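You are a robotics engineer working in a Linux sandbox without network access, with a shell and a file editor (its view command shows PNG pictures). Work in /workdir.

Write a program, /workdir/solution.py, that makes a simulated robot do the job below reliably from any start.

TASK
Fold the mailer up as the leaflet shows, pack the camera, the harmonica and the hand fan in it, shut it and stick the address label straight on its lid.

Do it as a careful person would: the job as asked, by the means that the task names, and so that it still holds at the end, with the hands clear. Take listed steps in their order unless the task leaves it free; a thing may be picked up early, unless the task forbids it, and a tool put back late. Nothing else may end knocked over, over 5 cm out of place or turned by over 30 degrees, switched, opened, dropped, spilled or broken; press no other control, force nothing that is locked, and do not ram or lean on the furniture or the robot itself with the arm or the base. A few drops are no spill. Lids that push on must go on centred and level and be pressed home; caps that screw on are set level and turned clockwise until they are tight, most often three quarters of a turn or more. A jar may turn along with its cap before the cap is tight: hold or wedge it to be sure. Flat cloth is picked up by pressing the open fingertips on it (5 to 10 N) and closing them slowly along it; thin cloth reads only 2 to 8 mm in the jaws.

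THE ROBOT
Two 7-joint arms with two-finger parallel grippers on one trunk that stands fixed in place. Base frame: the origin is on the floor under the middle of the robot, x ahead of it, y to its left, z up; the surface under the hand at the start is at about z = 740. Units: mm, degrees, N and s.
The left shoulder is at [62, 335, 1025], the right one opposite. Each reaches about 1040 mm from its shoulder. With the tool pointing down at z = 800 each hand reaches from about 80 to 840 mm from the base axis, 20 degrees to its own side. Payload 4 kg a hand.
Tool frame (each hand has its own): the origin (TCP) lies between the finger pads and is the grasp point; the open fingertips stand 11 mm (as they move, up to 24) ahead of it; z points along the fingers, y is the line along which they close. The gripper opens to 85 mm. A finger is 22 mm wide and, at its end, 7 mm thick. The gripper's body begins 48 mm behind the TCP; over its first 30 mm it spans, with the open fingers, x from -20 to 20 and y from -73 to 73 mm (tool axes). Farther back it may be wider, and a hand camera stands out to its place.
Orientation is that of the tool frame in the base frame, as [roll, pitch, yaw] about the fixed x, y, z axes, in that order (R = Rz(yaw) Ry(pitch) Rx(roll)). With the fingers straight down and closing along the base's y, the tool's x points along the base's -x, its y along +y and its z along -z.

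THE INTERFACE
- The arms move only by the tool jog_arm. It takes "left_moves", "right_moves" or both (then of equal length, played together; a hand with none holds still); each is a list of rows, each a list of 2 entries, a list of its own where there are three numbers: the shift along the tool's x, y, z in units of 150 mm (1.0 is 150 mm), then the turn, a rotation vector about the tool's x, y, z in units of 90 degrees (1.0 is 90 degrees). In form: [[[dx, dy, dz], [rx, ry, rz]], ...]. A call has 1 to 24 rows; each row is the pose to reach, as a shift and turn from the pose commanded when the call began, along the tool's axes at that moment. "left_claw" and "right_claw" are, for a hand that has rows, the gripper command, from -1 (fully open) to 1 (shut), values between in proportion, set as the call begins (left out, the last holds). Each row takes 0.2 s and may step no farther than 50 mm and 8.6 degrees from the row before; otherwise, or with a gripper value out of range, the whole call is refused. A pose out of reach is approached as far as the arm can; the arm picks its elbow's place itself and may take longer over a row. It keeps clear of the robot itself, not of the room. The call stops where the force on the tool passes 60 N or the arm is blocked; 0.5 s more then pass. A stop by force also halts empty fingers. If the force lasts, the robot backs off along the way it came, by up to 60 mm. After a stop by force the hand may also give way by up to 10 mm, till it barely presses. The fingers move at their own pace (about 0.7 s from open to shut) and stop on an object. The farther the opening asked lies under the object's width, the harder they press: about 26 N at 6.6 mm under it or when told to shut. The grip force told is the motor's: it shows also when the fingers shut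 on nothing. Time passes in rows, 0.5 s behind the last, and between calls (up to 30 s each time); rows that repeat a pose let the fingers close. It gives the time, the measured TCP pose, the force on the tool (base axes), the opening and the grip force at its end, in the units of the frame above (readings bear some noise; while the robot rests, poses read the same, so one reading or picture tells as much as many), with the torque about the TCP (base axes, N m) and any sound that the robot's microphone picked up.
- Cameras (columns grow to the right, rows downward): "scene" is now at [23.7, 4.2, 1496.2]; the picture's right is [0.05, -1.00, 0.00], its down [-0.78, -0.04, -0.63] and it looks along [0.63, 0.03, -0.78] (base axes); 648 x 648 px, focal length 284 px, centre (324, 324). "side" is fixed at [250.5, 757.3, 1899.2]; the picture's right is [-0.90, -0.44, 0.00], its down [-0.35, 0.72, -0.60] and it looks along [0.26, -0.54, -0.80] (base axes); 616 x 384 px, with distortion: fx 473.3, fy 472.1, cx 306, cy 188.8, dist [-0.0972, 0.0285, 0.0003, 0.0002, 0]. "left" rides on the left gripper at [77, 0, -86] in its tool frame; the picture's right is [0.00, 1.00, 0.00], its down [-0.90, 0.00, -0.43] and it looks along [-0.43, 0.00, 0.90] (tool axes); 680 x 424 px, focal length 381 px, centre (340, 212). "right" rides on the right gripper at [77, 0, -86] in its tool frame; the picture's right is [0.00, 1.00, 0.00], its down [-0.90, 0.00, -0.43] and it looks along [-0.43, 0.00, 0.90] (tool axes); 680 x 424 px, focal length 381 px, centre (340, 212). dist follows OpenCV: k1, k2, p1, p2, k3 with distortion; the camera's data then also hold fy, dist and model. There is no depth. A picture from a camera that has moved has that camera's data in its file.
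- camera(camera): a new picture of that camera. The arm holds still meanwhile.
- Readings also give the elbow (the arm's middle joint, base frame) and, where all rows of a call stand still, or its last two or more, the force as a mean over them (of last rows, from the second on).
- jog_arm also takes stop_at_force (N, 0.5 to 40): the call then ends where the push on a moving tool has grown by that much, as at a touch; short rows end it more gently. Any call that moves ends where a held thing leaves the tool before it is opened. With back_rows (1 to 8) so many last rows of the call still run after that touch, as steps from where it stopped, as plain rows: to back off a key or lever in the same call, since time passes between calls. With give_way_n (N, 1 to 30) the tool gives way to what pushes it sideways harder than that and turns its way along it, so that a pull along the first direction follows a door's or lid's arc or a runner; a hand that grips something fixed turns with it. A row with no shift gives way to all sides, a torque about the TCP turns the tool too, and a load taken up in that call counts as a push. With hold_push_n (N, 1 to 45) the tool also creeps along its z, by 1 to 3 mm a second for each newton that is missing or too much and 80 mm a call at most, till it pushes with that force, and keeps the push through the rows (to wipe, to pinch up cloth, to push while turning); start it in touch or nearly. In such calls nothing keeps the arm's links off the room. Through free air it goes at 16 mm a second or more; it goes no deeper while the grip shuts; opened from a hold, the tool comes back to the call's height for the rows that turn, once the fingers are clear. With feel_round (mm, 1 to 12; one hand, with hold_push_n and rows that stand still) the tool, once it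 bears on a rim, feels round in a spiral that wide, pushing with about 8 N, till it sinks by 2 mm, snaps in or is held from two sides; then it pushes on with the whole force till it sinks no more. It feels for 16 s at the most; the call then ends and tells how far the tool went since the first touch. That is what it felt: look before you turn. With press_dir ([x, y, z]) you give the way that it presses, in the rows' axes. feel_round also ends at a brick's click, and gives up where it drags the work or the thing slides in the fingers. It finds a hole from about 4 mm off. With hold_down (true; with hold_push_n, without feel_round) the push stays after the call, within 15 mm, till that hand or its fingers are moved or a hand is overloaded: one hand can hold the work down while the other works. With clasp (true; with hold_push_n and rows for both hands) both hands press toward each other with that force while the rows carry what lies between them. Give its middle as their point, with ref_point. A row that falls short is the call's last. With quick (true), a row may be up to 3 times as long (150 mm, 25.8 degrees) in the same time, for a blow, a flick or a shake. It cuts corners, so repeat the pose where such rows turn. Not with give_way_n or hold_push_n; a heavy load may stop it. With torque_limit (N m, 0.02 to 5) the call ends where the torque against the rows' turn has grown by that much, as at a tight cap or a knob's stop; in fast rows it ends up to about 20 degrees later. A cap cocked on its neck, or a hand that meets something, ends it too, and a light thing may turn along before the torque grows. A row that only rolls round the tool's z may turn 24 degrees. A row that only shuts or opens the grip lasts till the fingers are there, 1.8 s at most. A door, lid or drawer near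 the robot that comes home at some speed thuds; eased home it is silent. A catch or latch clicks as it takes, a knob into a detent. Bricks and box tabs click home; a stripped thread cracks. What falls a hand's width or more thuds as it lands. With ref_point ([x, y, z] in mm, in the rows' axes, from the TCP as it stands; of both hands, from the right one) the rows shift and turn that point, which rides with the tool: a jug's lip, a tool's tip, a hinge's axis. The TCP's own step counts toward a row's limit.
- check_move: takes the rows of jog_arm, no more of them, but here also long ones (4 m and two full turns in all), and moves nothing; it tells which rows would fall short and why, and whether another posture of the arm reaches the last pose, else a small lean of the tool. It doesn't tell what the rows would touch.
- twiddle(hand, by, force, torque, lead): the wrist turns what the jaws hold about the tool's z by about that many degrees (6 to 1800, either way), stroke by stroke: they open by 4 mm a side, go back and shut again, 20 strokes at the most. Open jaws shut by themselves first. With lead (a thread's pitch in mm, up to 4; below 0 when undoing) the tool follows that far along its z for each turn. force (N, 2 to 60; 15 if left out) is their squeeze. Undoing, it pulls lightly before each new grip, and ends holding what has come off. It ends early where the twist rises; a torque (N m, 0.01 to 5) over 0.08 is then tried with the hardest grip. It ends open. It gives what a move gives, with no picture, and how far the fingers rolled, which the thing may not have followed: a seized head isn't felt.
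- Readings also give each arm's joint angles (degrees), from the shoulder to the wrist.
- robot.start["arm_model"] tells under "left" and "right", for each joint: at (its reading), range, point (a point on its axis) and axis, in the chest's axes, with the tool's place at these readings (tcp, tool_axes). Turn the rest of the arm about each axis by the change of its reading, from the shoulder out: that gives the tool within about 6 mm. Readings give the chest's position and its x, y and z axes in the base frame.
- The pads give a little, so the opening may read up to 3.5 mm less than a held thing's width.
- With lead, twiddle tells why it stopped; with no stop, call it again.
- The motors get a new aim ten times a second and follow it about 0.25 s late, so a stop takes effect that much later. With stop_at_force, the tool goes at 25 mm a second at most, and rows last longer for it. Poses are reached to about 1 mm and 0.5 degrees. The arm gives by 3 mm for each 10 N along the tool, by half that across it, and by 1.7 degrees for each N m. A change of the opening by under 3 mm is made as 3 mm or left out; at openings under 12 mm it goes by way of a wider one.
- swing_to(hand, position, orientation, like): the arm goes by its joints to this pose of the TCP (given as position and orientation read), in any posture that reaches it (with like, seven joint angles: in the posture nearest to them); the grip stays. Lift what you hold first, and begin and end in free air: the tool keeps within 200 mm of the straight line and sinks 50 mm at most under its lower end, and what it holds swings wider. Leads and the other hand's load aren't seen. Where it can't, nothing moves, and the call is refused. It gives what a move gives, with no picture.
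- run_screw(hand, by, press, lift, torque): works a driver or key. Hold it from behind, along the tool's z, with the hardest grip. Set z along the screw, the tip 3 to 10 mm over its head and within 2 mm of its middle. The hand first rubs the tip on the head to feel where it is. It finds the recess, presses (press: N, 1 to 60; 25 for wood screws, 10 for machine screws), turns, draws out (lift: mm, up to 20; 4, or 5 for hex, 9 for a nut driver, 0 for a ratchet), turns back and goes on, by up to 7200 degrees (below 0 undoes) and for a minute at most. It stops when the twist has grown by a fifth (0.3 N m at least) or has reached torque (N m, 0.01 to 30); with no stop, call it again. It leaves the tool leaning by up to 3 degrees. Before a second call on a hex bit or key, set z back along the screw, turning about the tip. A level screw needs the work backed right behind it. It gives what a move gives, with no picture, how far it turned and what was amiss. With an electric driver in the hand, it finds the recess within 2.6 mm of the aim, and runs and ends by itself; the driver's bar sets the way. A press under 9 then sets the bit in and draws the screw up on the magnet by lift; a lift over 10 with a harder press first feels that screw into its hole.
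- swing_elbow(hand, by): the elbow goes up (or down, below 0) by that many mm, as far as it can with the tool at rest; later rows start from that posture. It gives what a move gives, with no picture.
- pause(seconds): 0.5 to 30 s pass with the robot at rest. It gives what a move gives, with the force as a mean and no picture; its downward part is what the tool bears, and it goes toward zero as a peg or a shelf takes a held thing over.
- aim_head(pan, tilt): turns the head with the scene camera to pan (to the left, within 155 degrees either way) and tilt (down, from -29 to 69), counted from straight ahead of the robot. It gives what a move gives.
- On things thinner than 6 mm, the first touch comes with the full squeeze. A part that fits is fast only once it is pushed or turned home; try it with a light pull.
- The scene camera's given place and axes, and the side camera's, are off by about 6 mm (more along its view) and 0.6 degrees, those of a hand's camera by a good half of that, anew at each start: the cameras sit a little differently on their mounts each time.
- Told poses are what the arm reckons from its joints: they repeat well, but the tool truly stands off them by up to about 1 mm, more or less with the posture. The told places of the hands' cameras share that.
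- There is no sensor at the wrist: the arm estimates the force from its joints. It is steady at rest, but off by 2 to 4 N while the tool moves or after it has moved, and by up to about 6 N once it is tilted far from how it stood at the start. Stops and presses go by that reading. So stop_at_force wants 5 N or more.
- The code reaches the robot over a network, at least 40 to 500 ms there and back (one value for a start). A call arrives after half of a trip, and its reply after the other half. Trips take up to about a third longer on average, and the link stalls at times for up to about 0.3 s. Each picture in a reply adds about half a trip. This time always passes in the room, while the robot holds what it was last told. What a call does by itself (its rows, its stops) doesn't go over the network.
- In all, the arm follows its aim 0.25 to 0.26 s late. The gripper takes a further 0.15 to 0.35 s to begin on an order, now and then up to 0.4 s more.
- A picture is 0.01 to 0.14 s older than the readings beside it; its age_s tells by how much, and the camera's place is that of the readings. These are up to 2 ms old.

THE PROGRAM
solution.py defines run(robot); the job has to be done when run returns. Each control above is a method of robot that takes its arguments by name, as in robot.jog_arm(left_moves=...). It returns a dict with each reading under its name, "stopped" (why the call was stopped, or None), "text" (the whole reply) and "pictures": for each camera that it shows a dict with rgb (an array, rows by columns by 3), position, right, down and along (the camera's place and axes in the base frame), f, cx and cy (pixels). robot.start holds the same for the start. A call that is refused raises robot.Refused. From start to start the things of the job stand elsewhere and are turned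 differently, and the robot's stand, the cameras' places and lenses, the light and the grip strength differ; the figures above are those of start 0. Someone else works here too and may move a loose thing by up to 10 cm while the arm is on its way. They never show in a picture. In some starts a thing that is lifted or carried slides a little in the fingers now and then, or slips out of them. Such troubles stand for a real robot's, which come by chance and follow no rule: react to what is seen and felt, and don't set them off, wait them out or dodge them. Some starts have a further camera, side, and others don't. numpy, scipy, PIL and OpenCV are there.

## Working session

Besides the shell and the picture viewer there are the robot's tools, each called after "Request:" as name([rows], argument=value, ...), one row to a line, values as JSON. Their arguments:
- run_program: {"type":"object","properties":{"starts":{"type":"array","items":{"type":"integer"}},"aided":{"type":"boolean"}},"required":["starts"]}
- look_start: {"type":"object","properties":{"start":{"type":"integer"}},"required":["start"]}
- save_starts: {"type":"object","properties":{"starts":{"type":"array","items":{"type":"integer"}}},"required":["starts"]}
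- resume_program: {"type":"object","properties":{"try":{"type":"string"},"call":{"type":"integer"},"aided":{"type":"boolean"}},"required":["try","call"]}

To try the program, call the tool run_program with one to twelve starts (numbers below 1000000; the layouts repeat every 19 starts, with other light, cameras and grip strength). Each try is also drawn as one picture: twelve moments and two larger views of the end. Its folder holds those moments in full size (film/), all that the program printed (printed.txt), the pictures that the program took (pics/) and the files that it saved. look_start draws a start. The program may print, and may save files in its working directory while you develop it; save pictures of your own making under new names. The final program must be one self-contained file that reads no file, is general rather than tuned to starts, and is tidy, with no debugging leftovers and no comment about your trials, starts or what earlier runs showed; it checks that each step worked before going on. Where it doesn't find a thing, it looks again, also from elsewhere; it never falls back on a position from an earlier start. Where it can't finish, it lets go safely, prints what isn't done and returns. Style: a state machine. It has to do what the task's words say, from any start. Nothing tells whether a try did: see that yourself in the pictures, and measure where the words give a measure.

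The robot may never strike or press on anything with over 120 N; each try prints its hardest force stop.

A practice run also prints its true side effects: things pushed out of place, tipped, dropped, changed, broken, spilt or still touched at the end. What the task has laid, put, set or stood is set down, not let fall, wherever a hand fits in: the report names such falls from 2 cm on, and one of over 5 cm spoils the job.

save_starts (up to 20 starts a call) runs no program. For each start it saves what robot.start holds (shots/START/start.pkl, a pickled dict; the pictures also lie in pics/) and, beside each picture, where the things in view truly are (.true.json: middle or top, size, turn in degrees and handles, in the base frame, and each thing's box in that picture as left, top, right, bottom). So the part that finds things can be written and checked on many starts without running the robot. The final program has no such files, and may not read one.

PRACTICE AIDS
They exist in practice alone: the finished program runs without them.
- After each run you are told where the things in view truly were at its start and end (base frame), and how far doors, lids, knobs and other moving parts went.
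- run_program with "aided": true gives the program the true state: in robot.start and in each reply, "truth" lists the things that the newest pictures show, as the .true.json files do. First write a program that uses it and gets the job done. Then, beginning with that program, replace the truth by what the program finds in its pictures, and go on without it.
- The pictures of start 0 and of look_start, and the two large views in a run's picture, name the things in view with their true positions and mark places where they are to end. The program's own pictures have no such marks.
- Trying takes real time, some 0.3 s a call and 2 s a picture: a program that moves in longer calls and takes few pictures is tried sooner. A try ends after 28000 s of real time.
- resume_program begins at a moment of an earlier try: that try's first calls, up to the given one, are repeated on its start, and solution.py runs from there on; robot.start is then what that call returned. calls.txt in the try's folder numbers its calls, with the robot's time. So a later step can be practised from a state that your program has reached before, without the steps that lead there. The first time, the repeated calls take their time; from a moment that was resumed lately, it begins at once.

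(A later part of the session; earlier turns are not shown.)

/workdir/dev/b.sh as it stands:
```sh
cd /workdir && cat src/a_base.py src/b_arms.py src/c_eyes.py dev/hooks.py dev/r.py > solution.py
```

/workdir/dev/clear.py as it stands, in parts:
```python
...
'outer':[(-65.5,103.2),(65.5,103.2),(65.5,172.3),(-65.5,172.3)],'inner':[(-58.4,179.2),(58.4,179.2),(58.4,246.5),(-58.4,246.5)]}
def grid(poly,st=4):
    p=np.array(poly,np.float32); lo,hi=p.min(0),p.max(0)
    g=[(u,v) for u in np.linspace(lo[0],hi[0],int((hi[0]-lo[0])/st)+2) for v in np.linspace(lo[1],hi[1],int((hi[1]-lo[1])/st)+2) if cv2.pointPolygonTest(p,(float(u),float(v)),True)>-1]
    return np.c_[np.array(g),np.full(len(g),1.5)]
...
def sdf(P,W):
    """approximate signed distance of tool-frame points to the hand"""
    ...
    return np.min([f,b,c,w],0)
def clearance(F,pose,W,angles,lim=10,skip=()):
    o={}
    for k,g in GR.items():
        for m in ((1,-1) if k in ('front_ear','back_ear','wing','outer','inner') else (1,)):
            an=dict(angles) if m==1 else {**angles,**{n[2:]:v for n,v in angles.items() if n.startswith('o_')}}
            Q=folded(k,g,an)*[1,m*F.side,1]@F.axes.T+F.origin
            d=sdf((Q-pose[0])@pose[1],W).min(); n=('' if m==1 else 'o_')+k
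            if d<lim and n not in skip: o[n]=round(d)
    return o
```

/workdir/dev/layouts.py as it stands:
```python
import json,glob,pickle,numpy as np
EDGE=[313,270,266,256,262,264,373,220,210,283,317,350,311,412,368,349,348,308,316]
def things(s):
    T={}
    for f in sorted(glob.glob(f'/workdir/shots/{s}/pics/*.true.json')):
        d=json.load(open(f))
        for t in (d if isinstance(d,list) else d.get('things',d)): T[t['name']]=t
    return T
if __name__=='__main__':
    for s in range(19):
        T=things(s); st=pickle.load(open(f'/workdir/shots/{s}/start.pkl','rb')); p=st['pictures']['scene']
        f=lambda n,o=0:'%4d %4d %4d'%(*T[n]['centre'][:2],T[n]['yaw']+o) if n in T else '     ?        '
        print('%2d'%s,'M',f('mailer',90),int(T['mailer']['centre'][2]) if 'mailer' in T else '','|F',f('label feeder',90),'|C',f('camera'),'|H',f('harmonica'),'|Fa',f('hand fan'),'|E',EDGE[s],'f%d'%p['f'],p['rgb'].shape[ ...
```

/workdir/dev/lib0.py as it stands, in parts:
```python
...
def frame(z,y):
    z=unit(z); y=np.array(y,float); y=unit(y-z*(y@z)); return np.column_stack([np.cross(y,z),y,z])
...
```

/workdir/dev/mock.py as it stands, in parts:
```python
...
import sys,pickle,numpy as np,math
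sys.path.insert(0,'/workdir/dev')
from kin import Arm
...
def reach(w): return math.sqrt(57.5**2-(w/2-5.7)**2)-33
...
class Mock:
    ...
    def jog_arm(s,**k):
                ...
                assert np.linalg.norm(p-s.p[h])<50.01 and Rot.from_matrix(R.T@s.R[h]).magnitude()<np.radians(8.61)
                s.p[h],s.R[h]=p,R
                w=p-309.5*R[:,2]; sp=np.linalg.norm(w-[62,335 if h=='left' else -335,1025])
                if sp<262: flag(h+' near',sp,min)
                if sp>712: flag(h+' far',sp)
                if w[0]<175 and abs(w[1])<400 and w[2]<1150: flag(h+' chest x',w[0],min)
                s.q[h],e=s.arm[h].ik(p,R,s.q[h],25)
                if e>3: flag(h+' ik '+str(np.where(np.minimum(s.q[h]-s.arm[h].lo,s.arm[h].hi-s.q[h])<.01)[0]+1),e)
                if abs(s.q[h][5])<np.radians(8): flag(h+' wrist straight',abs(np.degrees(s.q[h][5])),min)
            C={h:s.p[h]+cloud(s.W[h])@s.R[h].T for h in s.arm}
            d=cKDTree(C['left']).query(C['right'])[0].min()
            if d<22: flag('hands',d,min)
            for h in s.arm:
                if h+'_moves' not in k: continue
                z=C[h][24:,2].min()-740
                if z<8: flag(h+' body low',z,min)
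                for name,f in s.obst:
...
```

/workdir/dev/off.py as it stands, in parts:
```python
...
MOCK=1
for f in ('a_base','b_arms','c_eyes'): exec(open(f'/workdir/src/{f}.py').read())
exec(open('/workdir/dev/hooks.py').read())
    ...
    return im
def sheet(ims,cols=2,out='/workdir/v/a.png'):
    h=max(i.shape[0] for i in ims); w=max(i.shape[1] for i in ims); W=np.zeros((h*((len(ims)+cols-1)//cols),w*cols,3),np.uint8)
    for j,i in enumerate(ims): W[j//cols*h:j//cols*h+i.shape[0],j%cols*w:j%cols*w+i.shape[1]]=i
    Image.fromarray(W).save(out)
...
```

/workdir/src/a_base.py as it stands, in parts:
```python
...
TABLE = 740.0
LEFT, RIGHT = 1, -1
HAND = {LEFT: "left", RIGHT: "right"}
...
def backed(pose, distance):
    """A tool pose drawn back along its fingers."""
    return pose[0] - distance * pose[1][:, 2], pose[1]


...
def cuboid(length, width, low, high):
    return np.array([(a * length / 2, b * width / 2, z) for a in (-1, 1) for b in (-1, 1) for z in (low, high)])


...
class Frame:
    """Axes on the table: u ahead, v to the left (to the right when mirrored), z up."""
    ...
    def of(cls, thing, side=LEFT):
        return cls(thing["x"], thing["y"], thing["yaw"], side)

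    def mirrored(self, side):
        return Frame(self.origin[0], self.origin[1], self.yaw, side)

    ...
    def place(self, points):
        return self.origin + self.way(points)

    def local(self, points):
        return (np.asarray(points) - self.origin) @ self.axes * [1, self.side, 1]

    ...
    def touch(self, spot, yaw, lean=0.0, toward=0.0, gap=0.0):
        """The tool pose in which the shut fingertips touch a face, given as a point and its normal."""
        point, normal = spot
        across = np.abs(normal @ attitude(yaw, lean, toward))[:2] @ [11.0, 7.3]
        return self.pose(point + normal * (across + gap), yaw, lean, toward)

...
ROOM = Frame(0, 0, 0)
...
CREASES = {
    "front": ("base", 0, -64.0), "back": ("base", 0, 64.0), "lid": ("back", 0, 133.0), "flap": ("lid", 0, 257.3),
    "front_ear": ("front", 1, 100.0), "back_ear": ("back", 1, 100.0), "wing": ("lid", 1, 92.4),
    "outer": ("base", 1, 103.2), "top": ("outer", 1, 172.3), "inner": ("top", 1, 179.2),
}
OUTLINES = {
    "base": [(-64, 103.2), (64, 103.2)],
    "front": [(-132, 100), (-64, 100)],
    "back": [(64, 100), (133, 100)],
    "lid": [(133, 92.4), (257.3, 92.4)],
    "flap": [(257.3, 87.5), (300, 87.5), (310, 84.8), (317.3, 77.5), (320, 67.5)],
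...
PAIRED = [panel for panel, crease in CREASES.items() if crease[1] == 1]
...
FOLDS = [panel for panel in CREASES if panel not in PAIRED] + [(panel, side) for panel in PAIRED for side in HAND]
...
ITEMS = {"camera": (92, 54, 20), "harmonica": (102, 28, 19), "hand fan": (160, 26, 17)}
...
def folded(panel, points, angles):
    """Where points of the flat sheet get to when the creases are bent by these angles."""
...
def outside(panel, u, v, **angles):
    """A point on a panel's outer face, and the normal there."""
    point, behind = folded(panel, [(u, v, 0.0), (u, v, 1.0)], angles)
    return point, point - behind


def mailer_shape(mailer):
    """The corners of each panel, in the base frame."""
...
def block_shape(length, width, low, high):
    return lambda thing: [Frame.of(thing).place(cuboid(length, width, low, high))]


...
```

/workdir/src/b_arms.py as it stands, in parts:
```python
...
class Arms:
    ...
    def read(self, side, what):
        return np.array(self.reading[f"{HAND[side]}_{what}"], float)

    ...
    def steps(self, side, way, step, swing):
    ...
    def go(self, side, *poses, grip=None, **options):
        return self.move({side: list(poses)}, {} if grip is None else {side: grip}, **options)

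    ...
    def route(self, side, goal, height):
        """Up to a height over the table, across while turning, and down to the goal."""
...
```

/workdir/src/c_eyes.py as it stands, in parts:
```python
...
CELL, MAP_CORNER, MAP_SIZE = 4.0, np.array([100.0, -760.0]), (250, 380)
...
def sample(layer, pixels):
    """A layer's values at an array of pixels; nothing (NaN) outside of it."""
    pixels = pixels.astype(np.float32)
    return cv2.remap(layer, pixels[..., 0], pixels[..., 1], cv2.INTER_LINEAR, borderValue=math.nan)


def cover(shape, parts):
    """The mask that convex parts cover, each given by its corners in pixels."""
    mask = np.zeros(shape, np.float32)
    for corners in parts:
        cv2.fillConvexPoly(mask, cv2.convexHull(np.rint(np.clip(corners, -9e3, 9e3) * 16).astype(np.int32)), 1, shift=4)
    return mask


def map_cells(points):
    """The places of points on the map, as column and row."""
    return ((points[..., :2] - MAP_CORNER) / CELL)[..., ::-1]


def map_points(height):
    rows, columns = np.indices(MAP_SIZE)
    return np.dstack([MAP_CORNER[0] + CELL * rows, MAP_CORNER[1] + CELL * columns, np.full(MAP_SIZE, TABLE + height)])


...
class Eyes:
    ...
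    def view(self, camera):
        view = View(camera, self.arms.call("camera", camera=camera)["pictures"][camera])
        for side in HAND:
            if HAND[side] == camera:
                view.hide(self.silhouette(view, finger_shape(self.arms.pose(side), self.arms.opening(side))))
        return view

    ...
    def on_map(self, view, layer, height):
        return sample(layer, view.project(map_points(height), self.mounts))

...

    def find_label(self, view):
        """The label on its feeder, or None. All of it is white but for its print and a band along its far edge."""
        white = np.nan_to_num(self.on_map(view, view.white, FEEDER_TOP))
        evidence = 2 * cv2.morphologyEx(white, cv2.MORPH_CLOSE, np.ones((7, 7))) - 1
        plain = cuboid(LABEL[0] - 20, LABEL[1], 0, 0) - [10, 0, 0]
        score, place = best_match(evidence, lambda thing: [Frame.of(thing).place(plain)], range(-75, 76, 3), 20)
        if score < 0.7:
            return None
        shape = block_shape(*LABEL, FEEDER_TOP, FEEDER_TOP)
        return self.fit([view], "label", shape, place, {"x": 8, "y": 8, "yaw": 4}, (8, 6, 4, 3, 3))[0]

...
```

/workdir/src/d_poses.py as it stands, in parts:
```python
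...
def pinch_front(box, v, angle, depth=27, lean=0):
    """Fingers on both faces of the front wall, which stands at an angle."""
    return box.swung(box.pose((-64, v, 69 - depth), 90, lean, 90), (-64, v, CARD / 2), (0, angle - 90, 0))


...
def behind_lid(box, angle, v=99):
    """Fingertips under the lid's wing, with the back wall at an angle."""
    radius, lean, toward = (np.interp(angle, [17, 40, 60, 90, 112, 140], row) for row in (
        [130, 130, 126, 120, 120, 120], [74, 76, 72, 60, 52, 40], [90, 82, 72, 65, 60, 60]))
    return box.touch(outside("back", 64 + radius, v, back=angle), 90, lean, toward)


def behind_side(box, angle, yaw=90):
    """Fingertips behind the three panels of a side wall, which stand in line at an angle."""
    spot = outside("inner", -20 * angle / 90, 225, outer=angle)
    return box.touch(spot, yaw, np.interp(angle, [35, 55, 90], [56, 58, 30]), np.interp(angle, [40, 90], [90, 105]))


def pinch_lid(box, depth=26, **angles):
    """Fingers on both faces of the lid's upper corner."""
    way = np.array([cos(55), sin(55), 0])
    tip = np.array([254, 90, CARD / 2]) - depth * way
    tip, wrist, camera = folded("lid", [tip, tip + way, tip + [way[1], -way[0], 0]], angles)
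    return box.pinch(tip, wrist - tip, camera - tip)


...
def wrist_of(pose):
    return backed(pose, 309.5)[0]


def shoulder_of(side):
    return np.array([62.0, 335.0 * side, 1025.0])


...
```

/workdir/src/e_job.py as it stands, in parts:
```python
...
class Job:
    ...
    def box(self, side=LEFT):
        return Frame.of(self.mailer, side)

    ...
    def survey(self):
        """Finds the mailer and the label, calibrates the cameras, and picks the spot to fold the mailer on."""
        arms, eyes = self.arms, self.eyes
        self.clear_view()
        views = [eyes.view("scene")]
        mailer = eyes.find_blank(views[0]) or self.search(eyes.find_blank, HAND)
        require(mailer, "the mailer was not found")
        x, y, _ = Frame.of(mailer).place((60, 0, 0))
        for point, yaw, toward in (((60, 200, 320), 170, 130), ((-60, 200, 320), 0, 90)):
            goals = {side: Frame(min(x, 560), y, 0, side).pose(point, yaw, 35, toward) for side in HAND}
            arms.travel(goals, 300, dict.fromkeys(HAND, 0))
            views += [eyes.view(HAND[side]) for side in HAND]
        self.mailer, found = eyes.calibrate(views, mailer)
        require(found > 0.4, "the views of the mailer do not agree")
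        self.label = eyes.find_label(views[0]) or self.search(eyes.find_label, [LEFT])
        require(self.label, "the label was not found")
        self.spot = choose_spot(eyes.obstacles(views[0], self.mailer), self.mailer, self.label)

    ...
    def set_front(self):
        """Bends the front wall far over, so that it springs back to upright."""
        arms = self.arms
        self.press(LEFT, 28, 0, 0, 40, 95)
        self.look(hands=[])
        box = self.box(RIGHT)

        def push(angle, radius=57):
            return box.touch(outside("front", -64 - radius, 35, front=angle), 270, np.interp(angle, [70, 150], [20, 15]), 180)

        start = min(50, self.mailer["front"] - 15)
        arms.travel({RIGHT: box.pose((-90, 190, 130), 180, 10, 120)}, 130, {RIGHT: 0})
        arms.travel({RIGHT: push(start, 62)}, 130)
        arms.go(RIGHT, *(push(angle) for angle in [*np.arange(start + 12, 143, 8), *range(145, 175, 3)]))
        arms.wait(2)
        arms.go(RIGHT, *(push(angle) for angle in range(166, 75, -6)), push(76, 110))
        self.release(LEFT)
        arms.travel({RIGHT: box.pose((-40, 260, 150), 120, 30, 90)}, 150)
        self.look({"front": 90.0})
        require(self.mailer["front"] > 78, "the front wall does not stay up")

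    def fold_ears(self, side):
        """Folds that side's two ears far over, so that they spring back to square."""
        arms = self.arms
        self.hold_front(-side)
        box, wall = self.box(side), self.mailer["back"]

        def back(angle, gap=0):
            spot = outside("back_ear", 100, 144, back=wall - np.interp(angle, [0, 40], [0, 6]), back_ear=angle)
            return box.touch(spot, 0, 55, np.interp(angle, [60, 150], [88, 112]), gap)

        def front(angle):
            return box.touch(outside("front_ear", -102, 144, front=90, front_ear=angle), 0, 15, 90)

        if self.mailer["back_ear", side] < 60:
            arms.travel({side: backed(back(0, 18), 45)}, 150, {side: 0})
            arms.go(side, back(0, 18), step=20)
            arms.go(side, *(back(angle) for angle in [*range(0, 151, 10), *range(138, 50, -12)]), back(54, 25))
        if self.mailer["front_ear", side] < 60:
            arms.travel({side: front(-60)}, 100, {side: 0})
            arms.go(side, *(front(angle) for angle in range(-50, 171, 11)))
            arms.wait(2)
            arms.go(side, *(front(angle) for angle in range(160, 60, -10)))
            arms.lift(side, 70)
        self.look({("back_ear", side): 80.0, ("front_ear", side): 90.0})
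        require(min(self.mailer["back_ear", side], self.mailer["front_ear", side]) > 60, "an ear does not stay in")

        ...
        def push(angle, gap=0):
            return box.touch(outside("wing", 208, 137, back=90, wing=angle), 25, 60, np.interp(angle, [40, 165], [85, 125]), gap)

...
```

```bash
            if self.holding.get(side) == "lid":
                arms.go(side, *(pinch_lid(self.box(side), back=90, lid=lid) for lid in (-20, -27, -34, -41, -34, -26, -20)))
                self.let_go(side, 60)
        self.look({"lid": -12.0, "back": 90.0})
        self.roll_in(side)
        self.look({("outer", side): 90.0, ("top", side): 90.0, ("inner", side): 90.0})
        require(min(self.mailer[panel, side] for panel in ("outer", "top", "inner")) > 70, "an inner wall is not locked")
        self.mailer.update({(panel, side): 90.0 for panel in ("outer", "top", "inner", "front_ear", "back_ear")})

    def roll_in(self, side):
        arms, box = self.arms, self.box(side)

        def behind(bend):
            spot = outside("inner", -20, 179.2 + np.interp(bend, [0, 90], [49, 46]), outer=91, top=bend / 2, inner=bend / 2)
            lean, toward = np.interp(bend, [20, 60], [17, 8]), np.interp(bend, [20, 60], [115, 180])
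            return box.pose(spot[0], 0, lean, toward, (0, -35.3, tip_reach(56)))

        def astride(opening, rock):
            toward = 180 + math.degrees(math.atan2(rock, 8))
            return box.pose((-20, 105, 70), 0, math.hypot(8, rock), toward, (0, opening / 2, tip_reach(opening) - 29))

        start = behind_side(box, min(33, self.mailer["outer", side] - 9))
        arms.travel({side: backed(start, 50)}, 150, {side: 0})
        arms.go(side, start, step=25)
        arms.go(side, *(behind_side(box, angle) for angle in range(40, 91, 5)),
                *(behind_side(box, 90, yaw) for yaw in range(82, -1, -8)))
        arms.grip(side, 56)
        arms.go(side, *(behind(bend) for bend in range(30, 91, 10)), step=8)
        for bend, outer in ((14, 112), (28, 107), (40, 105.5), (52, 105.5)):
            radius = np.interp(bend, [0, 90], [42, 33])
            v, z = 96.3 - radius * cos(bend) - 1.5 * sin(bend), 72.1 - radius * sin(bend) + 1.5 * cos(bend)
            opening = outer - v
            arms.go(side, box.pose((-20, v, z), 0, 8, 180, (0, -opening / 2, tip_reach(opening))), grip=opening, step=4)
            require(arms.force(side)[2] < 22, "an inner wall jams")
        arms.go(side, astride(39, 15), grip=39, step=3, swing=3)
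        arms.go(side, astride(29, 15), grip=29, step=2)
        arms.go(side, astride(19, 15), grip=0, step=2)
        arms.go(side, astride(10, 0), step=2, swing=3)
        arms.go(side, astride(18, 19), step=2, swing=3)
        arms.grip(side, 40)
        arms.back_off(side, 70)

    def seat_walls(self):
        """Squares the box to the robot and presses the tops of both side walls home."""
        arms = self.arms
        self.hold_front(LEFT)
        self.slide(LEFT, {"x": max(465.0, self.spot["x"]), "y": self.spot["y"], "yaw": 0.0})
        self.let_go(LEFT)
        self.look()
        for side in HAND:
            above, near, down = (self.box(side).pose((0, 99, z), 0, 0, 90) for z in (120, 76, 61))
            arms.travel({side: above}, 120, {side: 0})
            arms.go(side, near, step=20)
            arms.go(side, down, step=4)
            arms.go(side, above)
            self.park(side)
        self.look({"lid": -15.0})

    # ---- packing

    def approach(self, name):
        """Brings the open right hand over an item, following it if it is moved, and gives the pose to grip it in."""
        arms, eyes = self.arms, self.eyes
        width = ITEMS[name][1]
        item = None
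        for _ in range(5):
            item = item or self.search(lambda view: eyes.find_item(view, name), [RIGHT])
            require(item, f"the {name} was not found")
            arms.travel({RIGHT: raised(gripping(item, width), 80)}, 130, {RIGHT: 85})
            seen = eyes.find_item(eyes.view("right"), name)
            if seen and apart(seen, item, 180) < 10:
                return gripping(seen, width)
            item = seen
        raise Trouble(f"the {name} does not stay where it was seen")

    def pack(self, name):
        arms = self.arms
        width = ITEMS[name][1]
        grasp = self.approach(name)
        opening = min(85, width + 30)
        arms.go(RIGHT, raised(grasp, 32), grip=opening)
        require(not arms.go(RIGHT, grasp, step=10, stop_at_force=14), f"the fingers came down on the {name}")
        held = arms.grip(RIGHT, 0)
        self.holding[RIGHT] = name
        require(abs(held - width) < 6, f"the {name} is not in the fingers")
        u, v, rest, yaw = PACKING[name]
        box, tip = self.box(RIGHT), grasp[0] + tip_reach(width) * grasp[1][:, 2]
        lean = math.degrees(math.atan2(grasp[1][2, 0], -grasp[1][2, 2]))

        def at(u, v, z):
            return box.pose((u, -v, z + tip[2] - TABLE), yaw, lean, yaw, (0, 0, tip_reach(width)))

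        gate, above = at(u - 45, -250, 105), [at(u - 20, v, 105), at(u, v, 80)]
        arms.lift(RIGHT, 50, carrying=True)
        arms.travel({RIGHT: gate}, 80, carrying=True)
        arms.go(RIGHT, *above, carrying=True)
        arms.go(RIGHT, at(u, v, rest + 14), step=20, carrying=True)
        arms.go(RIGHT, at(u, v, rest - 6), step=4, carrying=True, stop_at_force=7)
        require(abs(arms.opening(RIGHT) - held) < 4, f"the {name} slipped from the fingers")
        require(arms.pose(RIGHT)[0][2] < at(u, v, rest + 8)[0][2], f"the {name} does not go down into the box")
        arms.grip(RIGHT, held + 9)
        del self.holding[RIGHT]
        arms.go(RIGHT, *above[::-1], gate)
        self.look()

    # ---- shutting

    def hold_flap(self, side):
        """Pinches the tuck flap, stands the lid upright by it and presses the box on the table."""
        if self.holding.get(side) == "tuck flap":
            return
        arms = self.arms
        if -side in self.holding:
            self.let_go(-side, 60)
            self.park(-side, height=300)
            self.look({"lid": -8.0})
        box, lid, flap = self.box(side), self.mailer["lid"], self.mailer["flap"]
        arms.travel({side: pinch_flap(box, lid, flap, depth=-15)}, 300, {side: 70})
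        arms.go(side, pinch_flap(box, lid, flap), step=15)
        self.pinch(side, "tuck flap")
        arms.go(side, *(pinch_flap(box, lid * share, flap * share) for share in np.linspace(1, 0, 4)))
        for _ in range(4):
            arms.lift(side, -2)
            if arms.force(side)[2] > 8:
                break
        self.mailer.update(lid=0.0, flap=0.0)

    def fold_wing(self, side):
        """Folds that side's wing far over, so that it springs back to square."""
        arms = self.arms
        self.hold_flap(-side)
        box = self.box(side)

        def push(angle, gap=0):
            return box.touch(outside("wing", 208, 137, back=90, wing=angle), 25, 60, np.interp(angle, [40, 165], [85, 125]), gap)

        arms.travel({side: backed(push(0, 16), 45)}, 150, {side: 0})
        arms.go(side, push(0, 16), step=20)
        arms.go(side, *(push(angle) for angle in range(0, 171, 10)))
        arms.wait(2)
        arms.go(side, *(push(angle) for angle in range(160, 60, -10)))
        arms.back_off(side, 80)
        self.look({("wing", side): 95.0})
        require(self.mailer["wing", side] > 84, "a wing does not stay in")

    def fold_flap(self):
        side = next(iter(self.holding), RIGHT)
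        self.hold_flap(side)
        box = self.box(side)
        self.arms.go(side, *(pinch_flap(box, -flap / 5, flap) for flap in [*range(0, 101, 10), *range(90, 45, -10)]))
        self.let_go(side, 40)
        self.park(side, height=300)
        self.look({"flap": 45.0, "lid": -10.0})
        require(self.mailer["flap"] > 25, "the tuck flap does not stay folded")

    def shut_lid(self):
        """The open left hand spans flap and lid and leads them in, against a right finger behind the back wall."""
        arms, box, opening = self.arms, self.box(), 68
        near_tip = (0, opening / 2, tip_reach(opening))
        lid, flap = self.mailer["lid"], self.mailer["flap"]

        def stop(gap):
            return self.box(RIGHT).touch(outside("back", 112, 0, back=90), 90, 60, 62, gap)

        def span(lid, flap, radius=47, gap=0):
            spot, normal = outside("flap", 257.3 + radius, 0, back=90, lid=lid, flap=flap)
            spot = spot + gap * normal
            on_lid, lid_normal = outside("lid", 200, 0, back=90, lid=lid)
            clear = (lean for lean in range(40) if (spot + opening * np.array([cos(lean), 0, sin(lean)]) - on_lid) @ lid_normal > 0)
            return box.pose(spot, 90, next(clear, 0) if lid > 35 else 0, 180, near_tip)

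        def on_top(z, u=-75):
            return box.pose((u, 0, z), 90, 0, 180, near_tip)

        arms.travel({RIGHT: backed(stop(25), 170)}, 120, {RIGHT: 0})
        arms.go(RIGHT, stop(25))
        arms.travel({LEFT: span(lid, flap, 40, 25)}, 290, {LEFT: opening})
        arms.go(LEFT, span(lid, flap, 40), step=10)
        arms.go(LEFT, *(span(*key) for key in np.linspace((lid, flap, 40), (25, 62, 45), 9)))
        arms.go(RIGHT, stop(6), stop(-1), step=6)
        arms.go(LEFT, *(span(*key) for key in np.linspace((25, 62), (45, 95), 9)))
        arms.go(LEFT, *(span(*key) for key in np.linspace((45, 95), (52, 115), 6)))
        arms.go(LEFT, span(56, 114), span(60, 112), span(64, 110))
        arms.go(LEFT, span(68, 107, 39), span(72, 104, 31), span(76, 101, 23))
        arms.go(LEFT, on_top(88, -70), on_top(80), on_top(70), step=3)
        arms.move({LEFT: [on_top(90)], RIGHT: [stop(25)]}, step=4)
        arms.move({LEFT: [on_top(180)], RIGHT: [backed(stop(25), 150)]})
        self.look({"lid": 90.0, "flap": 90.0})
        require(self.mailer["lid"] > 85 and self.mailer["flap"] > 78, "the lid does not stay shut")

    # ---- labelling

    def peel_label(self):
        """Pinches the label's free edge, folds it upright and peels the label off its feeder from there."""
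        arms, eyes = self.arms, self.eyes
        for _ in range(4):
            point = Frame.of(self.label).place((-60, 0, FEEDER_TOP + 110))
            arms.travel({LEFT: over(LEFT, point, 0, 85)}, 200, {LEFT: 85})
            seen = eyes.find_label(eyes.view("left")) or self.search(eyes.find_label, [LEFT])
            require(seen, "the label was not found")
            moved, self.label = apart(seen, self.label), seen
            if moved < 15:
                break
        feeder = Frame.of(self.label)
        slant = peeling_slant(feeder)

        def at(middle, tab):
            point = (15 - 30 * cos(middle) - 22 * cos(tab), 24, FEEDER_TOP + 30 * sin(middle) + 22 * sin(tab))
            return pinch_tab(feeder, point, tab, slant)

        arms.travel({LEFT: backed(at(0, 2), 55)}, 170, {LEFT: 22})
        require(not arms.go(LEFT, at(0, 2), step=12, stop_at_force=8), "the fingers met the feeder")
        arms.grip(LEFT, 0)
        self.holding[LEFT] = "label"
        arms.go(LEFT, *(at(0, tab) for tab in range(10, 91, 10)))
        arms.go(LEFT, *(at(middle, 90) for middle in (5, 10, 20, 35, 50, 65, 80, 90)), step=3)
        arms.go(LEFT, raised(at(90, 90), 70), step=3)
        arms.go(LEFT, pinch_tab(self.box(), (10, 24, 200), 90, slant), step=25)
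        hold = {"along": 37.0, "across": 24.0, "slant": slant}
        self.park(RIGHT)
        self.hold, found = eyes.fit([eyes.view("right"), eyes.view("scene")], "label", held_label_shape(arms.pose(LEFT)),
                                    hold, {"along": 5, "across": 5, "slant": 6})
        require(found > 0.3, "the label is not in the fingers")

    def stick_label(self):
        """Lays the label on the lid from its far edge on, and presses it down all over."""
        arms, box, hold = self.arms, self.box(), self.hold
        length = hold["along"] + LABEL[0] / 2

        def at(u, z):
            return pinch_tab(box, (u, hold["across"], LID_TOP + z), 55, hold["slant"])

        def laying(angle):
            return at(42 - 30 * cos(angle) - (length - 30) * cos(60), 30 * sin(angle) + (length - 30) * sin(60))

        def dab(z):
            return self.box(RIGHT).pose((31, 5, LID_TOP + z), 0, 25, 80)

        touch = 42 - length * cos(64), length * sin(64)
        arms.go(LEFT, at(touch[0], touch[1] + 25), step=15)
        arms.wait(1)
        arms.go(LEFT, at(*touch), laying(45), laying(30), laying(15), laying(3), step=3)
        arms.travel({RIGHT: dab(38)}, 150, {RIGHT: 0})
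        arms.go(RIGHT, dab(10), dab(1), step=5)
        arms.grip(LEFT, 20)
        del self.holding[LEFT]
        arms.back_off(LEFT, 60, step=6)
        self.park(LEFT, height=200)
        arms.go(RIGHT, dab(30), step=10)
        for u in (31, 10, -10, -31):
            spots = [self.box(RIGHT).pose((u, v, LID_TOP + z)) for v in (-40, -14, 14, 40) for z in (12, 3, -4, -4, 12)]
            arms.go(RIGHT, *spots)
        arms.lift(RIGHT, 60)
        self.look({"lid": 90.0})
        views = [self.eyes.view(camera) for camera in CAMERAS]
        place = {name: self.mailer[name] for name in ("x", "y", "yaw")}
        self.label, found = self.eyes.fit(views, "label", block_shape(*LABEL, LID_TOP, LID_TOP), place, {"x": 15, "y": 15, "yaw": 8})
        require(found > 0.3, "the label is not flat on the lid")
        require(abs(self.label["yaw"] - place["yaw"]) < 6, "the label is not straight")

    # ---- trouble

    def recover(self):
        """Lets go of everything, draws the hands clear and looks at the mailer anew."""
        arms = self.arms
        for side in HAND:
            arms.aim[side] = arms.pose(side)
            if self.holding.pop(side, "base") != "base":
                arms.grip(side, min(85, arms.opening(side) + 30))
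            arms.back_off(side, 70, step=20)
        if self.mailer:
            self.park(*HAND, height=300)
            self.look({name: self.mailer[name] for name in FOLDS})


def gripping(item, width):
    """The right hand's pose with its fingertips at both sides of an item, just off the table."""
    yaw = wrap(item["yaw"] + 55, 180) - 55
    pose = over(RIGHT, np.array([item["x"], item["y"], TABLE + 50]), yaw, width)
    return raised(pose, 3 - 50 + np.abs(pose[1][2, :2]) @ [11, width / 2 + 7])


def peeling_slant(feeder):
    """The slant of the fingers on the label that leaves the left wrist the most room."""
    def cramped(slant):
        wrists = [wrist_of(pinch_tab(feeder, (-37, 24, FEEDER_TOP), slope, slant)) for slope in (0, 90)]
        spans = [np.linalg.norm(wrist - shoulder_of(LEFT)) for wrist in wrists]
        return max(0, max(spans) - 700) + max(0, 300 - min(spans)) + 0.1 * abs(slant - 100)
    return min(range(92, 150, 4), key=cramped)


# Each state's action, what it is applied to, and the state that follows once its check is passed.
STATES = {
    "find the things": (Job.survey, (), "raise the front wall"),
    "raise the front wall": (Job.raise_front, (), "raise the back wall"),
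    "raise the back wall": (Job.raise_back, (), "set the front wall upright"),
    "set the front wall upright": (Job.set_front, (), "fold the right ears in"),
    "fold the right ears in": (Job.fold_ears, (RIGHT,), "fold the left ears in"),
    "fold the left ears in": (Job.fold_ears, (LEFT,), "raise the left wall"),
    "raise the left wall": (Job.raise_side, (LEFT,), "raise the right wall"),
    "raise the right wall": (Job.raise_side, (RIGHT,), "lock the left wall"),
    "lock the left wall": (Job.lock_side, (LEFT,), "lock the right wall"),
    "lock the right wall": (Job.lock_side, (RIGHT,), "press the walls home"),
    "press the walls home": (Job.seat_walls, (), "pack the camera"),
    "pack the camera": (Job.pack, ("camera",), "pack the harmonica"),
    "pack the harmonica": (Job.pack, ("harmonica",), "pack the hand fan"),
    "pack the hand fan": (Job.pack, ("hand fan",), "fold the right wing"),
    "fold the right wing": (Job.fold_wing, (RIGHT,), "fold the left wing"),
    "fold the left wing": (Job.fold_wing, (LEFT,), "fold the tuck flap"),
    "fold the tuck flap": (Job.fold_flap, (), "shut the lid"),
    "shut the lid": (Job.shut_lid, (), "peel the label"),
    "peel the label": (Job.peel_label, (), "stick the label on"),
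    "stick the label on": (Job.stick_label, (), None),
}
TRIES = 3


def run(robot):
    job, state, failures = Job(robot), next(iter(STATES)), Counter()
    while state:
        action, arguments, following = STATES[state]
        try:
            action(job, *arguments)
            state = following
        except Trouble as trouble:
            failures[state] += 1
            try:
                job.recover()
            except Trouble:
                failures[state] += 1
            if failures[state] >= TRIES:
                undone = list(STATES)[list(STATES).index(state):]
                print(f"Stopped because {trouble}. Not done: {', '.join(undone)}.")
                return
P
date
```

```text
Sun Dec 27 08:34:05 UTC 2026
```

```bash
cd /workdir; cat > dev/dry.py <<'P'
"""python3 dev/dry.py layout [x,y] : dry run of the whole job with stub eyes"""
import sys,os
sys.path.insert(0,'/workdir/dev')
import mock; from mock import Mock,cloud
from layouts import things,EDGE
MOCK=1
for f in ('a_base','b_arms','c_eyes','d_poses','e_job'): exec(open(f'/workdir/src/{f}.py').read())
src=open('/workdir/dev/clear.py').read(); exec(src[src.index('def grid'):src.index('GR=')]); exec(src[src.index('def sdf'):src.index('def clearance')])
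GR={k:grid(cv2.convexHull(np.array([(u,s*v) for u,v in o for s in ((1,) if k in PAIRED else (1,-1))],'f4'))[:,0],6) for k,o in OUTLINES.items() if k!='top'}
def panels(m):
    return {(k,s):Frame.of(m,s).place(folded(k,g,{n:m[(n,s) if n in PAIRED else n] for n in CREASES})) for k,g in GR.items() for s in (HAND if k in PAIRED else [1])}
def dry(layout,spot=None,only=None,check=True,start=None,yaw=0,quiet=False):
    T=things(layout); m=Mock(layout,quiet=True); m.start['text']=''; job=Job(m); out={}; low=[]
    P=lambda n,o=0:{'x':T[n]['centre'][0],'y':T[n]['centre'][1],'yaw':T[n]['yaw']+o}
    blank={**dict.fromkeys(FOLDS,0.0),**P('mailer',90)}; label=P('address label',90)
    e=job.eyes; e.view=lambda c:None; e.find_blank=lambda v:dict(blank); e.calibrate=lambda v,b:(b,1); e.find_label=lambda v:label
    e.follow=lambda v,b,w:(b,1); e.find_item=lambda v,n:P(n); e.fit=lambda v,k,s,t,sp:(t,1); e.obstacles=lambda *a:None
    globals()['choose_spot']=lambda *a:{'x':spot[0],'y':spot[1],'yaw':yaw}
    if start: blank.update(start)
    job.arms.opening=lambda s:(ITEMS[state[9:]][1] if state.startswith('pack') else 3) if m.W[HAND[s]]<1 else m.W[HAND[s]]
    def flag(k,v,worse=min):
        d=out.setdefault(state,{}); d[k]=worse(v,d.get(k,v))
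    travel=job.arms.travel
    def checked(goals,height,grips=None,**k):
        if job.mailer and check:
            Q=panels(job.mailer)
            for s,g in goals.items():
                way=job.arms.steps(s,job.arms.route(s,g,height),12,4); W=(grips or {}).get(s,m.W[HAND[s]])
                for i,(p,R) in enumerate(way):
                    if min(np.linalg.norm(p-way[0][0]),np.linalg.norm(p-g[0]))<15: continue
                    for key,q in Q.items():
                        d=sdf((q-p)@R,W).min()
                        if d<8: flag(f'{HAND[s]} near {key}',round(d))
        travel(goals,height,grips,**k)
    job.arms.travel=checked
    F=Frame.of(label)
    def feeder(C):
        if job.mailer and job.mailer['x']==spot[0]: low.append(np.c_[Frame.of(job.mailer).local(C[C[:,2]<TABLE+83]),np.full((C[:,2]<TABLE+83).sum(),list(STATES).index(state))])
        if state=='peel the label': return 99
        d=np.abs(F.local(C)-[38,0,0])-[59,60,75]; return (np.linalg.norm(np.maximum(d,0),axis=1)+np.minimum(d.max(1),0)).min()
    m.obst=[('feeder',feeder)]
    for state,(action,args,_) in STATES.items():
        n=len(m.log)
        try: action(job,*args)
        except Trouble as t: flag('TROUBLE '+str(t),0)
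        for b in m.log[n:]:
            for k,v in b.items(): flag(k,v,max if 'far' in k or 'ik' in k else min)
        if state==only: break
    return out,np.vstack(low) if low else None,m.t
def show(out,skip=('wrist straight',)):
    for s,d in out.items():
        d={k:v for k,v in d.items() if not any(x in k for x in skip)}
        if d: print('  ',s,':',', '.join(f'{k} {v}' for k,v in d.items()))
if __name__=='__main__':
    out,low,t=dry(int(sys.argv[1]),tuple(map(float,sys.argv[2].split(',')))); show(out,()); print('t',t)
    for i in np.unique(low[:,3]):
        L=low[(low[:,3]==i)&(low[:,1]>130)]
        if len(L): print(list(STATES)[int(i)],cv2.approxPolyDP(cv2.convexHull(L[:,:2].astype('f4')),8,True)[:,0].round().astype(int).tolist())
P
time python3 dev/dry.py 18 470,36
```

```text
   raise the front wall : right body low 0, hands 20
   raise the back wall : left wrist straight 3, left feeder 5
   set the front wall upright : left body low 5, hands 18
   fold the right ears in : right wrist straight 2
   raise the left wall : left feeder 3
   lock the left wall : left feeder 4
   fold the right wing : right wrist straight 4
   fold the left wing : left wrist straight 2
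   fold the tuck flap : right wrist straight 1
   shut the lid : right far 712
t 577.2999999999996
raise the back wall [[1, 145], [32, 225], [15, 298], [-25, 298], [-105, 259], [-21, 138]]
set the front wall upright [[2, 136]]
fold the left ears in [[132, 298], [112, 313], [-24, 244], [-111, 176], [-122, 139], [35, 130], [119, 140], [147, 205]]
raise the left wall [[-1, 322], [-40, 259], [-17, 196], [7, 204], [32, 260], [18, 305]]
lock the left wall [[-8, 315], [-57, 283], [-28, 131], [-6, 131], [43, 283]]
peel the label [[-26, 386], [-9, 484], [-96, 771], [-185, 747], [-196, 630], [-165, 457], [-51, 380]]
stick the label on [[-67, 144], [-66, 132]]
real	0m9.158s
user	0m8.648s
sys	0m0.169s
```

```bash
cd /workdir; cat > dev/t_grid.py <<'P'
exec(open('/workdir/dev/dry.py').read().split("if __name__")[0])
for x in map(int,sys.argv[1].split(',')):
    for y in (-160,-70,60):
        out,_,_=dry(18,(x,y),only='shut the lid',check=False,start={'x':x,'y':y,'yaw':0}); print(x,y); show(out,('wrist straight','feeder','body low'))
P
python3 dev/t_grid.py 400,430 > v/g1.txt & python3 dev/t_grid.py 470,500 > v/g2.txt; wait; cat v/g1.txt v/g2.txt
```

```text
400 -160
   raise the front wall : hands 19
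   set the front wall upright : right near 194, right ik [4] 126, right ik [4 7] 60, hands 18
   fold the right ears in : right near 243, right ik [4] 12
   fold the right wing : left far 735
   fold the tuck flap : right near 182, right ik [4] 118
   shut the lid : right far 738, right ik [6] 77, right ik [4 6] 50, left far 785, left ik [4 6] 239, left ik [4] 25
400 -70
   raise the front wall : hands 19
   set the front wall upright : hands 18
   fold the right ears in : right near 251
   fold the tuck flap : right near 202, right ik [4] 67
   shut the lid : right far 717, left far 731
400 60
   raise the front wall : hands 19
   raise the back wall : left near 226, left ik [4] 35
   set the front wall upright : hands 18
   fold the left ears in : left near 254
   lock the right wall : right ik [7] 17
430 -160
   raise the front wall : hands 19, left far 720
   set the front wall upright : right near 213, right ik [4] 82, hands 18
   fold the right wing : left far 735
   fold the tuck flap : right near 182, right ik [4] 99
   shut the lid : right far 738, right ik [6] 25, right ik [4 6] 68, left far 785, left ik [4 6] 239, left ik [4] 25
430 -70
   raise the front wall : hands 19
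   set the front wall upright : hands 18
   fold the tuck flap : right near 202, right ik [4] 67
   shut the lid : right far 717, left far 731
430 60
   raise the front wall : hands 19
   raise the back wall : left near 245
   set the front wall upright : hands 18
470 -160
   raise the front wall : hands 19, left far 752, left ik [4 6] 79
   raise the back wall : right far 728, right ik [6] 9
   set the front wall upright : right near 242, right ik [4] 16, hands 18
   fold the right wing : left far 739, left ik [4] 15
   fold the tuck flap : right near 187, right ik [4] 89
   shut the lid : right far 743, right ik [6] 60, right ik [4 6] 79, left far 788, left ik [4 6] 251, left ik [4] 59
470 -70
   raise the front wall : hands 19
   set the front wall upright : hands 18
   fold the tuck flap : right near 207, right ik [4] 59
   shut the lid : right far 722, left far 735
470 60
   raise the front wall : hands 19
   set the front wall upright : hands 18
   shut the lid : right far 712
500 -160
   raise the front wall : hands 19, left far 776, left ik [4 6] 180
   raise the back wall : right far 754, right ik [4 6] 117, right ik [6] 28
   set the front wall upright : hands 18
   lock the right wall : right far 717
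   fold the right wing : left far 764, left ik [4] 74, left ik [4 6] 192
   fold the tuck flap : right near 216, right ik [4] 36
   shut the lid : right far 771, right ik [6] 32, right ik [4 6] 223, left far 808, left ik [4 6] 312, left ik [4] 23
500 -70
   raise the front wall : hands 19, left far 726
   raise the back wall : right far 718
   set the front wall upright : hands 18
   fold the right wing : left far 731
   fold the tuck flap : right near 234, right ik [4] 15
   shut the lid : right far 752, right ik [4 6] 120, left far 757, left ik [4 6] 136, left ik [4] 67
500 60
   raise the front wall : hands 19
   set the front wall upright : hands 18
   shut the lid : right far 742, right ik [4] 48
```

```bash
cd /workdir; python3 - <<'P'
s=open('src/e_job.py').read()
# move the ear and front-wall pushes to the pose section
old=s[s.index('        def back(angle, gap=0):'):s.index('        if self.mailer["back_ear", side] < 60:')]
s=s.replace(old,'')
s=s.replace('''            arms.travel({side: backed(back(0, 18), 45)}, 150, {side: 0})
            arms.go(side, back(0, 18), step=20)
            arms.go(side, *(back(angle) for angle in [*range(0, 151, 10), *range(138, 50, -12)]), back(54, 25))
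''','''            arms.travel({side: backed(behind_back_ear(box, wall, 0, 18), 45)}, 150, {side: 0})
            arms.go(side, behind_back_ear(box, wall, 0, 18), step=20)
            arms.go(side, *(behind_back_ear(box, wall, angle) for angle in [*range(0, 151, 10), *range(138, 50, -12)]),
                    behind_back_ear(box, wall, 54, 25))
''')
s=s.replace('front(-60)}','behind_front_ear(box, -60)}').replace('*(front(angle) for','*(behind_front_ear(box, angle) for')
s=s.replace('''        box, wall = self.box(side), self.mailer["back"]

        if self.mailer["back_ear"''','''        box, wall = self.box(side), self.mailer["back"]
        if self.mailer["back_ear"''')
old=s[s.index('\n        def push(angle, radius=57):'):s.index('        start = min(50, self.mailer["front"] - 15)')]
s=s.replace(old,'')
s=s.replace('push(start, 62)','behind_front(box, start, 62)').replace('*(push(angle) for angle in [*np.arange(start','*(behind_front(box, angle) for angle in [*np.arange(start').replace('*(push(angle) for angle in range(166, 75, -6)), push(76, 110))','*(behind_front(box, angle) for angle in range(166, 75, -6)), behind_front(box, 76, 110))')
s=s.replace('choose_spot(eyes.obstacles(views[0], self.mailer), self.mailer, self.label)','choose_spot(eyes.bare_table(views[0], self.mailer), self.mailer, self.label)')
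s=s.replace('''{"x": max(465.0, self.spot["x"]), "y": self.spot["y"], "yaw": 0.0}''','''closing_spot(self.spot, self.label)''')
open('src/e_job.py','w').write(s)
s=open('src/d_poses.py').read()
s=s.replace('''def behind_side(''','''def behind_front(box, angle, radius=57):
    spot = outside("front", -64 - radius, 35, front=angle)
    return box.touch(spot, 270, np.interp(angle, [70, 150], [20, 15]), 180)


def behind_front_ear(box, angle):
    return box.touch(outside("front_ear", -102, 144, front=90, front_ear=angle), 0, 15, 90)


def behind_back_ear(box, wall, angle, gap=0):
    """Fingertips behind the ear of the back wall, which stands at an angle and gives way a little."""
    spot = outside("back_ear", 100, 144, back=wall - np.interp(angle, [0, 40], [0, 6]), back_ear=angle)
    return box.touch(spot, 0, 55, np.interp(angle, [60, 150], [88, 112]), gap)


def behind_side(''')
s+='''# ---------------------------------------------------------------------------------------------------- planning

# Where the left hand goes lower than the feeder's top while the box is folded, in the mailer's frame.
LOW_HAND = [(-122, 130), (-108, 260), (-55, 285), (0, 322), (112, 313), (135, 298), (147, 205), (119, 130)]


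def along_outline(corners, spacing=20):
    corners = np.array(corners, float)[:, :2]
    sides = [np.linspace(a, b, 2 + int(np.linalg.norm(b - a) / spacing)) for a, b in zip(corners, np.roll(corners, -1, axis=0))]
    return np.pad(np.vstack(sides), ((0, 0), (0, 1)))


def room_map(free):
    """How far each cell of the map lies inside the free area; negative outside of it."""
    inside, outside_ = (cv2.distanceTransform(np.uint8(mask), cv2.DIST_L2, 5) for mask in (free, ~free))
    return CELL * (inside - outside_)


def room_by_feeder(label, points):
    gaps = np.abs(Frame.of(label).local(points)[:, :2] - [31, 0]) - [76, 60]
    return np.min(np.linalg.norm(np.maximum(gaps, 0), axis=1) + np.minimum(gaps.max(axis=1), 0))


def choose_spot(bare, mailer, label):
    """The place to fold the mailer on: room for the sheet and the way there, and both wrists within reach."""
    count, blobs, stats, _ = cv2.connectedComponentsWithStats(np.uint8(~bare))
    loose = ~bare & (stats[blobs, cv2.CC_STAT_AREA] * CELL ** 2 < 12000)
    fixed_room, loose_room = room_map(bare | loose), room_map(~loose)
    sheet = np.vstack([along_outline(OUTLINES[panel]) for panel in ("flap", "wing", "back_ear", "outer", "inner")])
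    sheet = np.vstack([sheet, sheet * [1, -1, 1]])
    low_hand = along_outline(LOW_HAND)
    left, right = ROOM, ROOM.mirrored(RIGHT)
    poses = [(LEFT, pinch_front(left, 35, 132)), (LEFT, pinch_front(left, 35, 68)), (RIGHT, behind_front(right, 50, 62)),
             (RIGHT, behind_lid(right, 17, 180)), (RIGHT, behind_lid(right, 48, 200)), (RIGHT, behind_lid(right, 142)),
             (RIGHT, pinch_lid(right, -25, back=60)), (RIGHT, pinch_lid(right, back=90, lid=-41))]
    poses += [(box.side, behind_back_ear(box, 65, angle)) for box in (left, right) for angle in (0, 150)]
    wrists = ROOM.local([wrist_of(pose) for _, pose in poses])
    shoulders = [shoulder_of(side) for side, _ in poses]

    def room(layer, place):
        return np.nan_to_num(sample(layer, map_cells(Frame.of(place).place(sheet))[None])).min()

    at_first = min(6, room(fixed_room, mailer))

    def cost(spot):
        spans = np.linalg.norm(Frame.of(spot).place(wrists) - shoulders, axis=1)
        total = 2 * max(0, spans.max() - 712) + 2 * max(0, 258 - spans.min())
        total += 3 * max(0, 12 - room(fixed_room, spot)) + 0.5 * max(0, 8 - room(loose_room, spot))
        total += 3 * max(0, 10 - room_by_feeder(label, Frame.of(spot).place(low_hand)))
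        return total + 0.03 * math.hypot(spot["x"] - 455, spot["y"]) + 0.3 * abs(spot["yaw"])

    def way_cost(spot):
        way = [{name: mailer[name] + share * (spot[name] - mailer[name]) for name in spot} for share in (0.2, 0.4, 0.6, 0.8)]
        return max(3 * max(0, at_first - room(fixed_room, place)) + 0.2 * max(0, -room(loose_room, place)) for place in way)

    spots = [{"x": float(x), "y": float(y), "yaw": float(yaw)}
             for x in range(390, 521, 6) for y in range(-170, 71, 10) for yaw in range(-30, 16, 5)]
    return min(sorted(spots, key=cost)[:400], key=lambda spot: cost(spot) + way_cost(spot))


def closing_spot(spot, label):
    """The place to pack and shut the box on: straight ahead of the robot, as far as the feeder allows."""
    outline = along_outline(cuboid(180, 216, 0, 0)[[0, 2, 6, 4]])
    spots = [{"x": max(462.0, spot["x"] - 15), "y": float(y), "yaw": 0.0} for y in range(10, -61, -10)]
    return next((spot for spot in spots if room_by_feeder(label, Frame.of(spot).place(outline)) > 25), spots[-1])


'''
open('src/d_poses.py','w').write(s)
s=open('src/c_eyes.py').read()
s=s.replace('''    def find_label(''','''    def bare_table(self, view, mailer):
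        """The cells of the map where the table is bare, or would be without the flat mailer."""
        table = np.nan_to_num(self.on_map(view, view.table, 0)) > 0.5
        sheet = cv2.dilate(cover(MAP_SIZE, [map_cells(part) for part in mailer_shape(mailer)]), np.ones((5, 5))) > 0
        top = cover(MAP_SIZE, [np.argwhere(cv2.erode(np.uint8(table), np.ones((5, 5))))[:, ::-1]]) > 0
        return table | sheet & top

    def find_label(''')
open('src/c_eyes.py','w').write(s)
s=open('dev/dry.py').read()
s=s.replace('e.obstacles=','e.bare_table=').replace("if job.mailer and job.mailer['x']==spot[0]:","if job.mailer and job.mailer['x']==spot[0] and job.mailer['y']==spot[1]:")
s=s.replace("dry(int(sys.argv[1]),tuple(map(float,sys.argv[2].split(','))))","dry(int(sys.argv[1]),(sp:=tuple(map(float,sys.argv[2].split(',')))),yaw=sp[2])")
open('dev/dry.py','w').write(s)
P
cat > dev/t_plan.py <<'P'
exec(open('/workdir/dev/dry.py').read().split("if __name__")[0])
import time,json
from PIL import Image
FOOT=[850,800,770,800,800,785,935,777,730,777,800,833,840,950,907,893,890,835,840]
ims=[]; S={}
for s in range(19):
    T=things(s); P=lambda n,o=0:{'x':T[n]['centre'][0],'y':T[n]['centre'][1],'yaw':T[n]['yaw']+o}
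    blank={**dict.fromkeys(FOLDS,0.0),**P('mailer',90)}; label=P('address label',90)
    X=map_points(0); bare=(X[...,0]>EDGE[s])&(X[...,0]<FOOT[s])
    parts=[block_shape(*ITEMS[n][:2],0,0)(P(n))[0] for n in ITEMS]+[Frame.of(label).place(cuboid(118,120,0,0)+[38,0,0])]
    parts=[np.vstack([p,p+(p-[20,0,740])*h/750*[1,1,0]]) for p,h in zip(parts,(20,20,20,80))]
    bare&=cover(MAP_SIZE,[map_cells(p) for p in parts])==0
    t=time.time(); spot=choose_spot(bare,blank,label); S[s]=spot
    print(s,list(spot.values()),'feeder %.0f'%room_by_feeder(label,Frame.of(spot).place(along_outline(LOW_HAND))),closing_spot(spot,label)['y'],end=' | ')
    im=np.dstack([bare*120]*3).astype('u1')
    im[...,0]+=(cover(MAP_SIZE,[map_cells(p) for p in mailer_shape({**blank,**spot})])*130).astype('u1')
    im[...,2]+=(cover(MAP_SIZE,[map_cells(p) for p in mailer_shape(blank)])*90).astype('u1')
    im[...,1]+=(cover(MAP_SIZE,[map_cells(Frame.of(spot).place(along_outline(LOW_HAND)))])*90).astype('u1')
    im=np.ascontiguousarray(im[::-1,::-1][40:230,50:345]); cv2.putText(im,str(s),(5,20),0,.7,(255,255,0),2); ims.append(im)
ims.append(ims[0]*0); Image.fromarray(np.vstack([np.hstack(ims[i:i+4]) for i in range(0,20,4)])).save('/workdir/v/a.png'); json.dump(S,open('/workdir/v/spots.json','w')); print(time.time()-t)
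P
python3 dev/t_plan.py
```

```text
0 [438.0, -30.0, 0.0] feeder 11 10.0 | 1 [396.0, -30.0, 0.0] feeder 11 10.0 | 2 [402.0, -10.0, 0.0] feeder 12 10.0 | 3 [408.0, -30.0, 10.0] feeder 9 10.0 | 4 [396.0, -150.0, -15.0] feeder 0 10.0 | 5 [456.0, 10.0, 0.0] feeder 49 10.0 | 6 [462.0, -40.0, 0.0] feeder 22 10.0 | 7 [444.0, 0.0, 0.0] feeder 41 10.0 | 8 [396.0, -60.0, 5.0] feeder 17 10.0 | 9 [420.0, -40.0, 0.0] feeder 19 10.0 | 10 [456.0, 0.0, 0.0] feeder 33 10.0 | 11 [456.0, 50.0, 0.0] feeder 11 10.0 | 12 [456.0, -110.0, 0.0] feeder 13 10.0 | 13 [492.0, 0.0, 0.0] feeder 38 10.0 | 14 [456.0, -40.0, 0.0] feeder 18 10.0 | 15 [450.0, -80.0, 0.0] feeder 11 10.0 | 16 [456.0, 0.0, 0.0] feeder 44 10.0 | 17 [504.0, 20.0, 0.0] feeder 14 10.0 | 18 [456.0, 0.0, 0.0] feeder 15 10.0 | 0.9811930656433105
```

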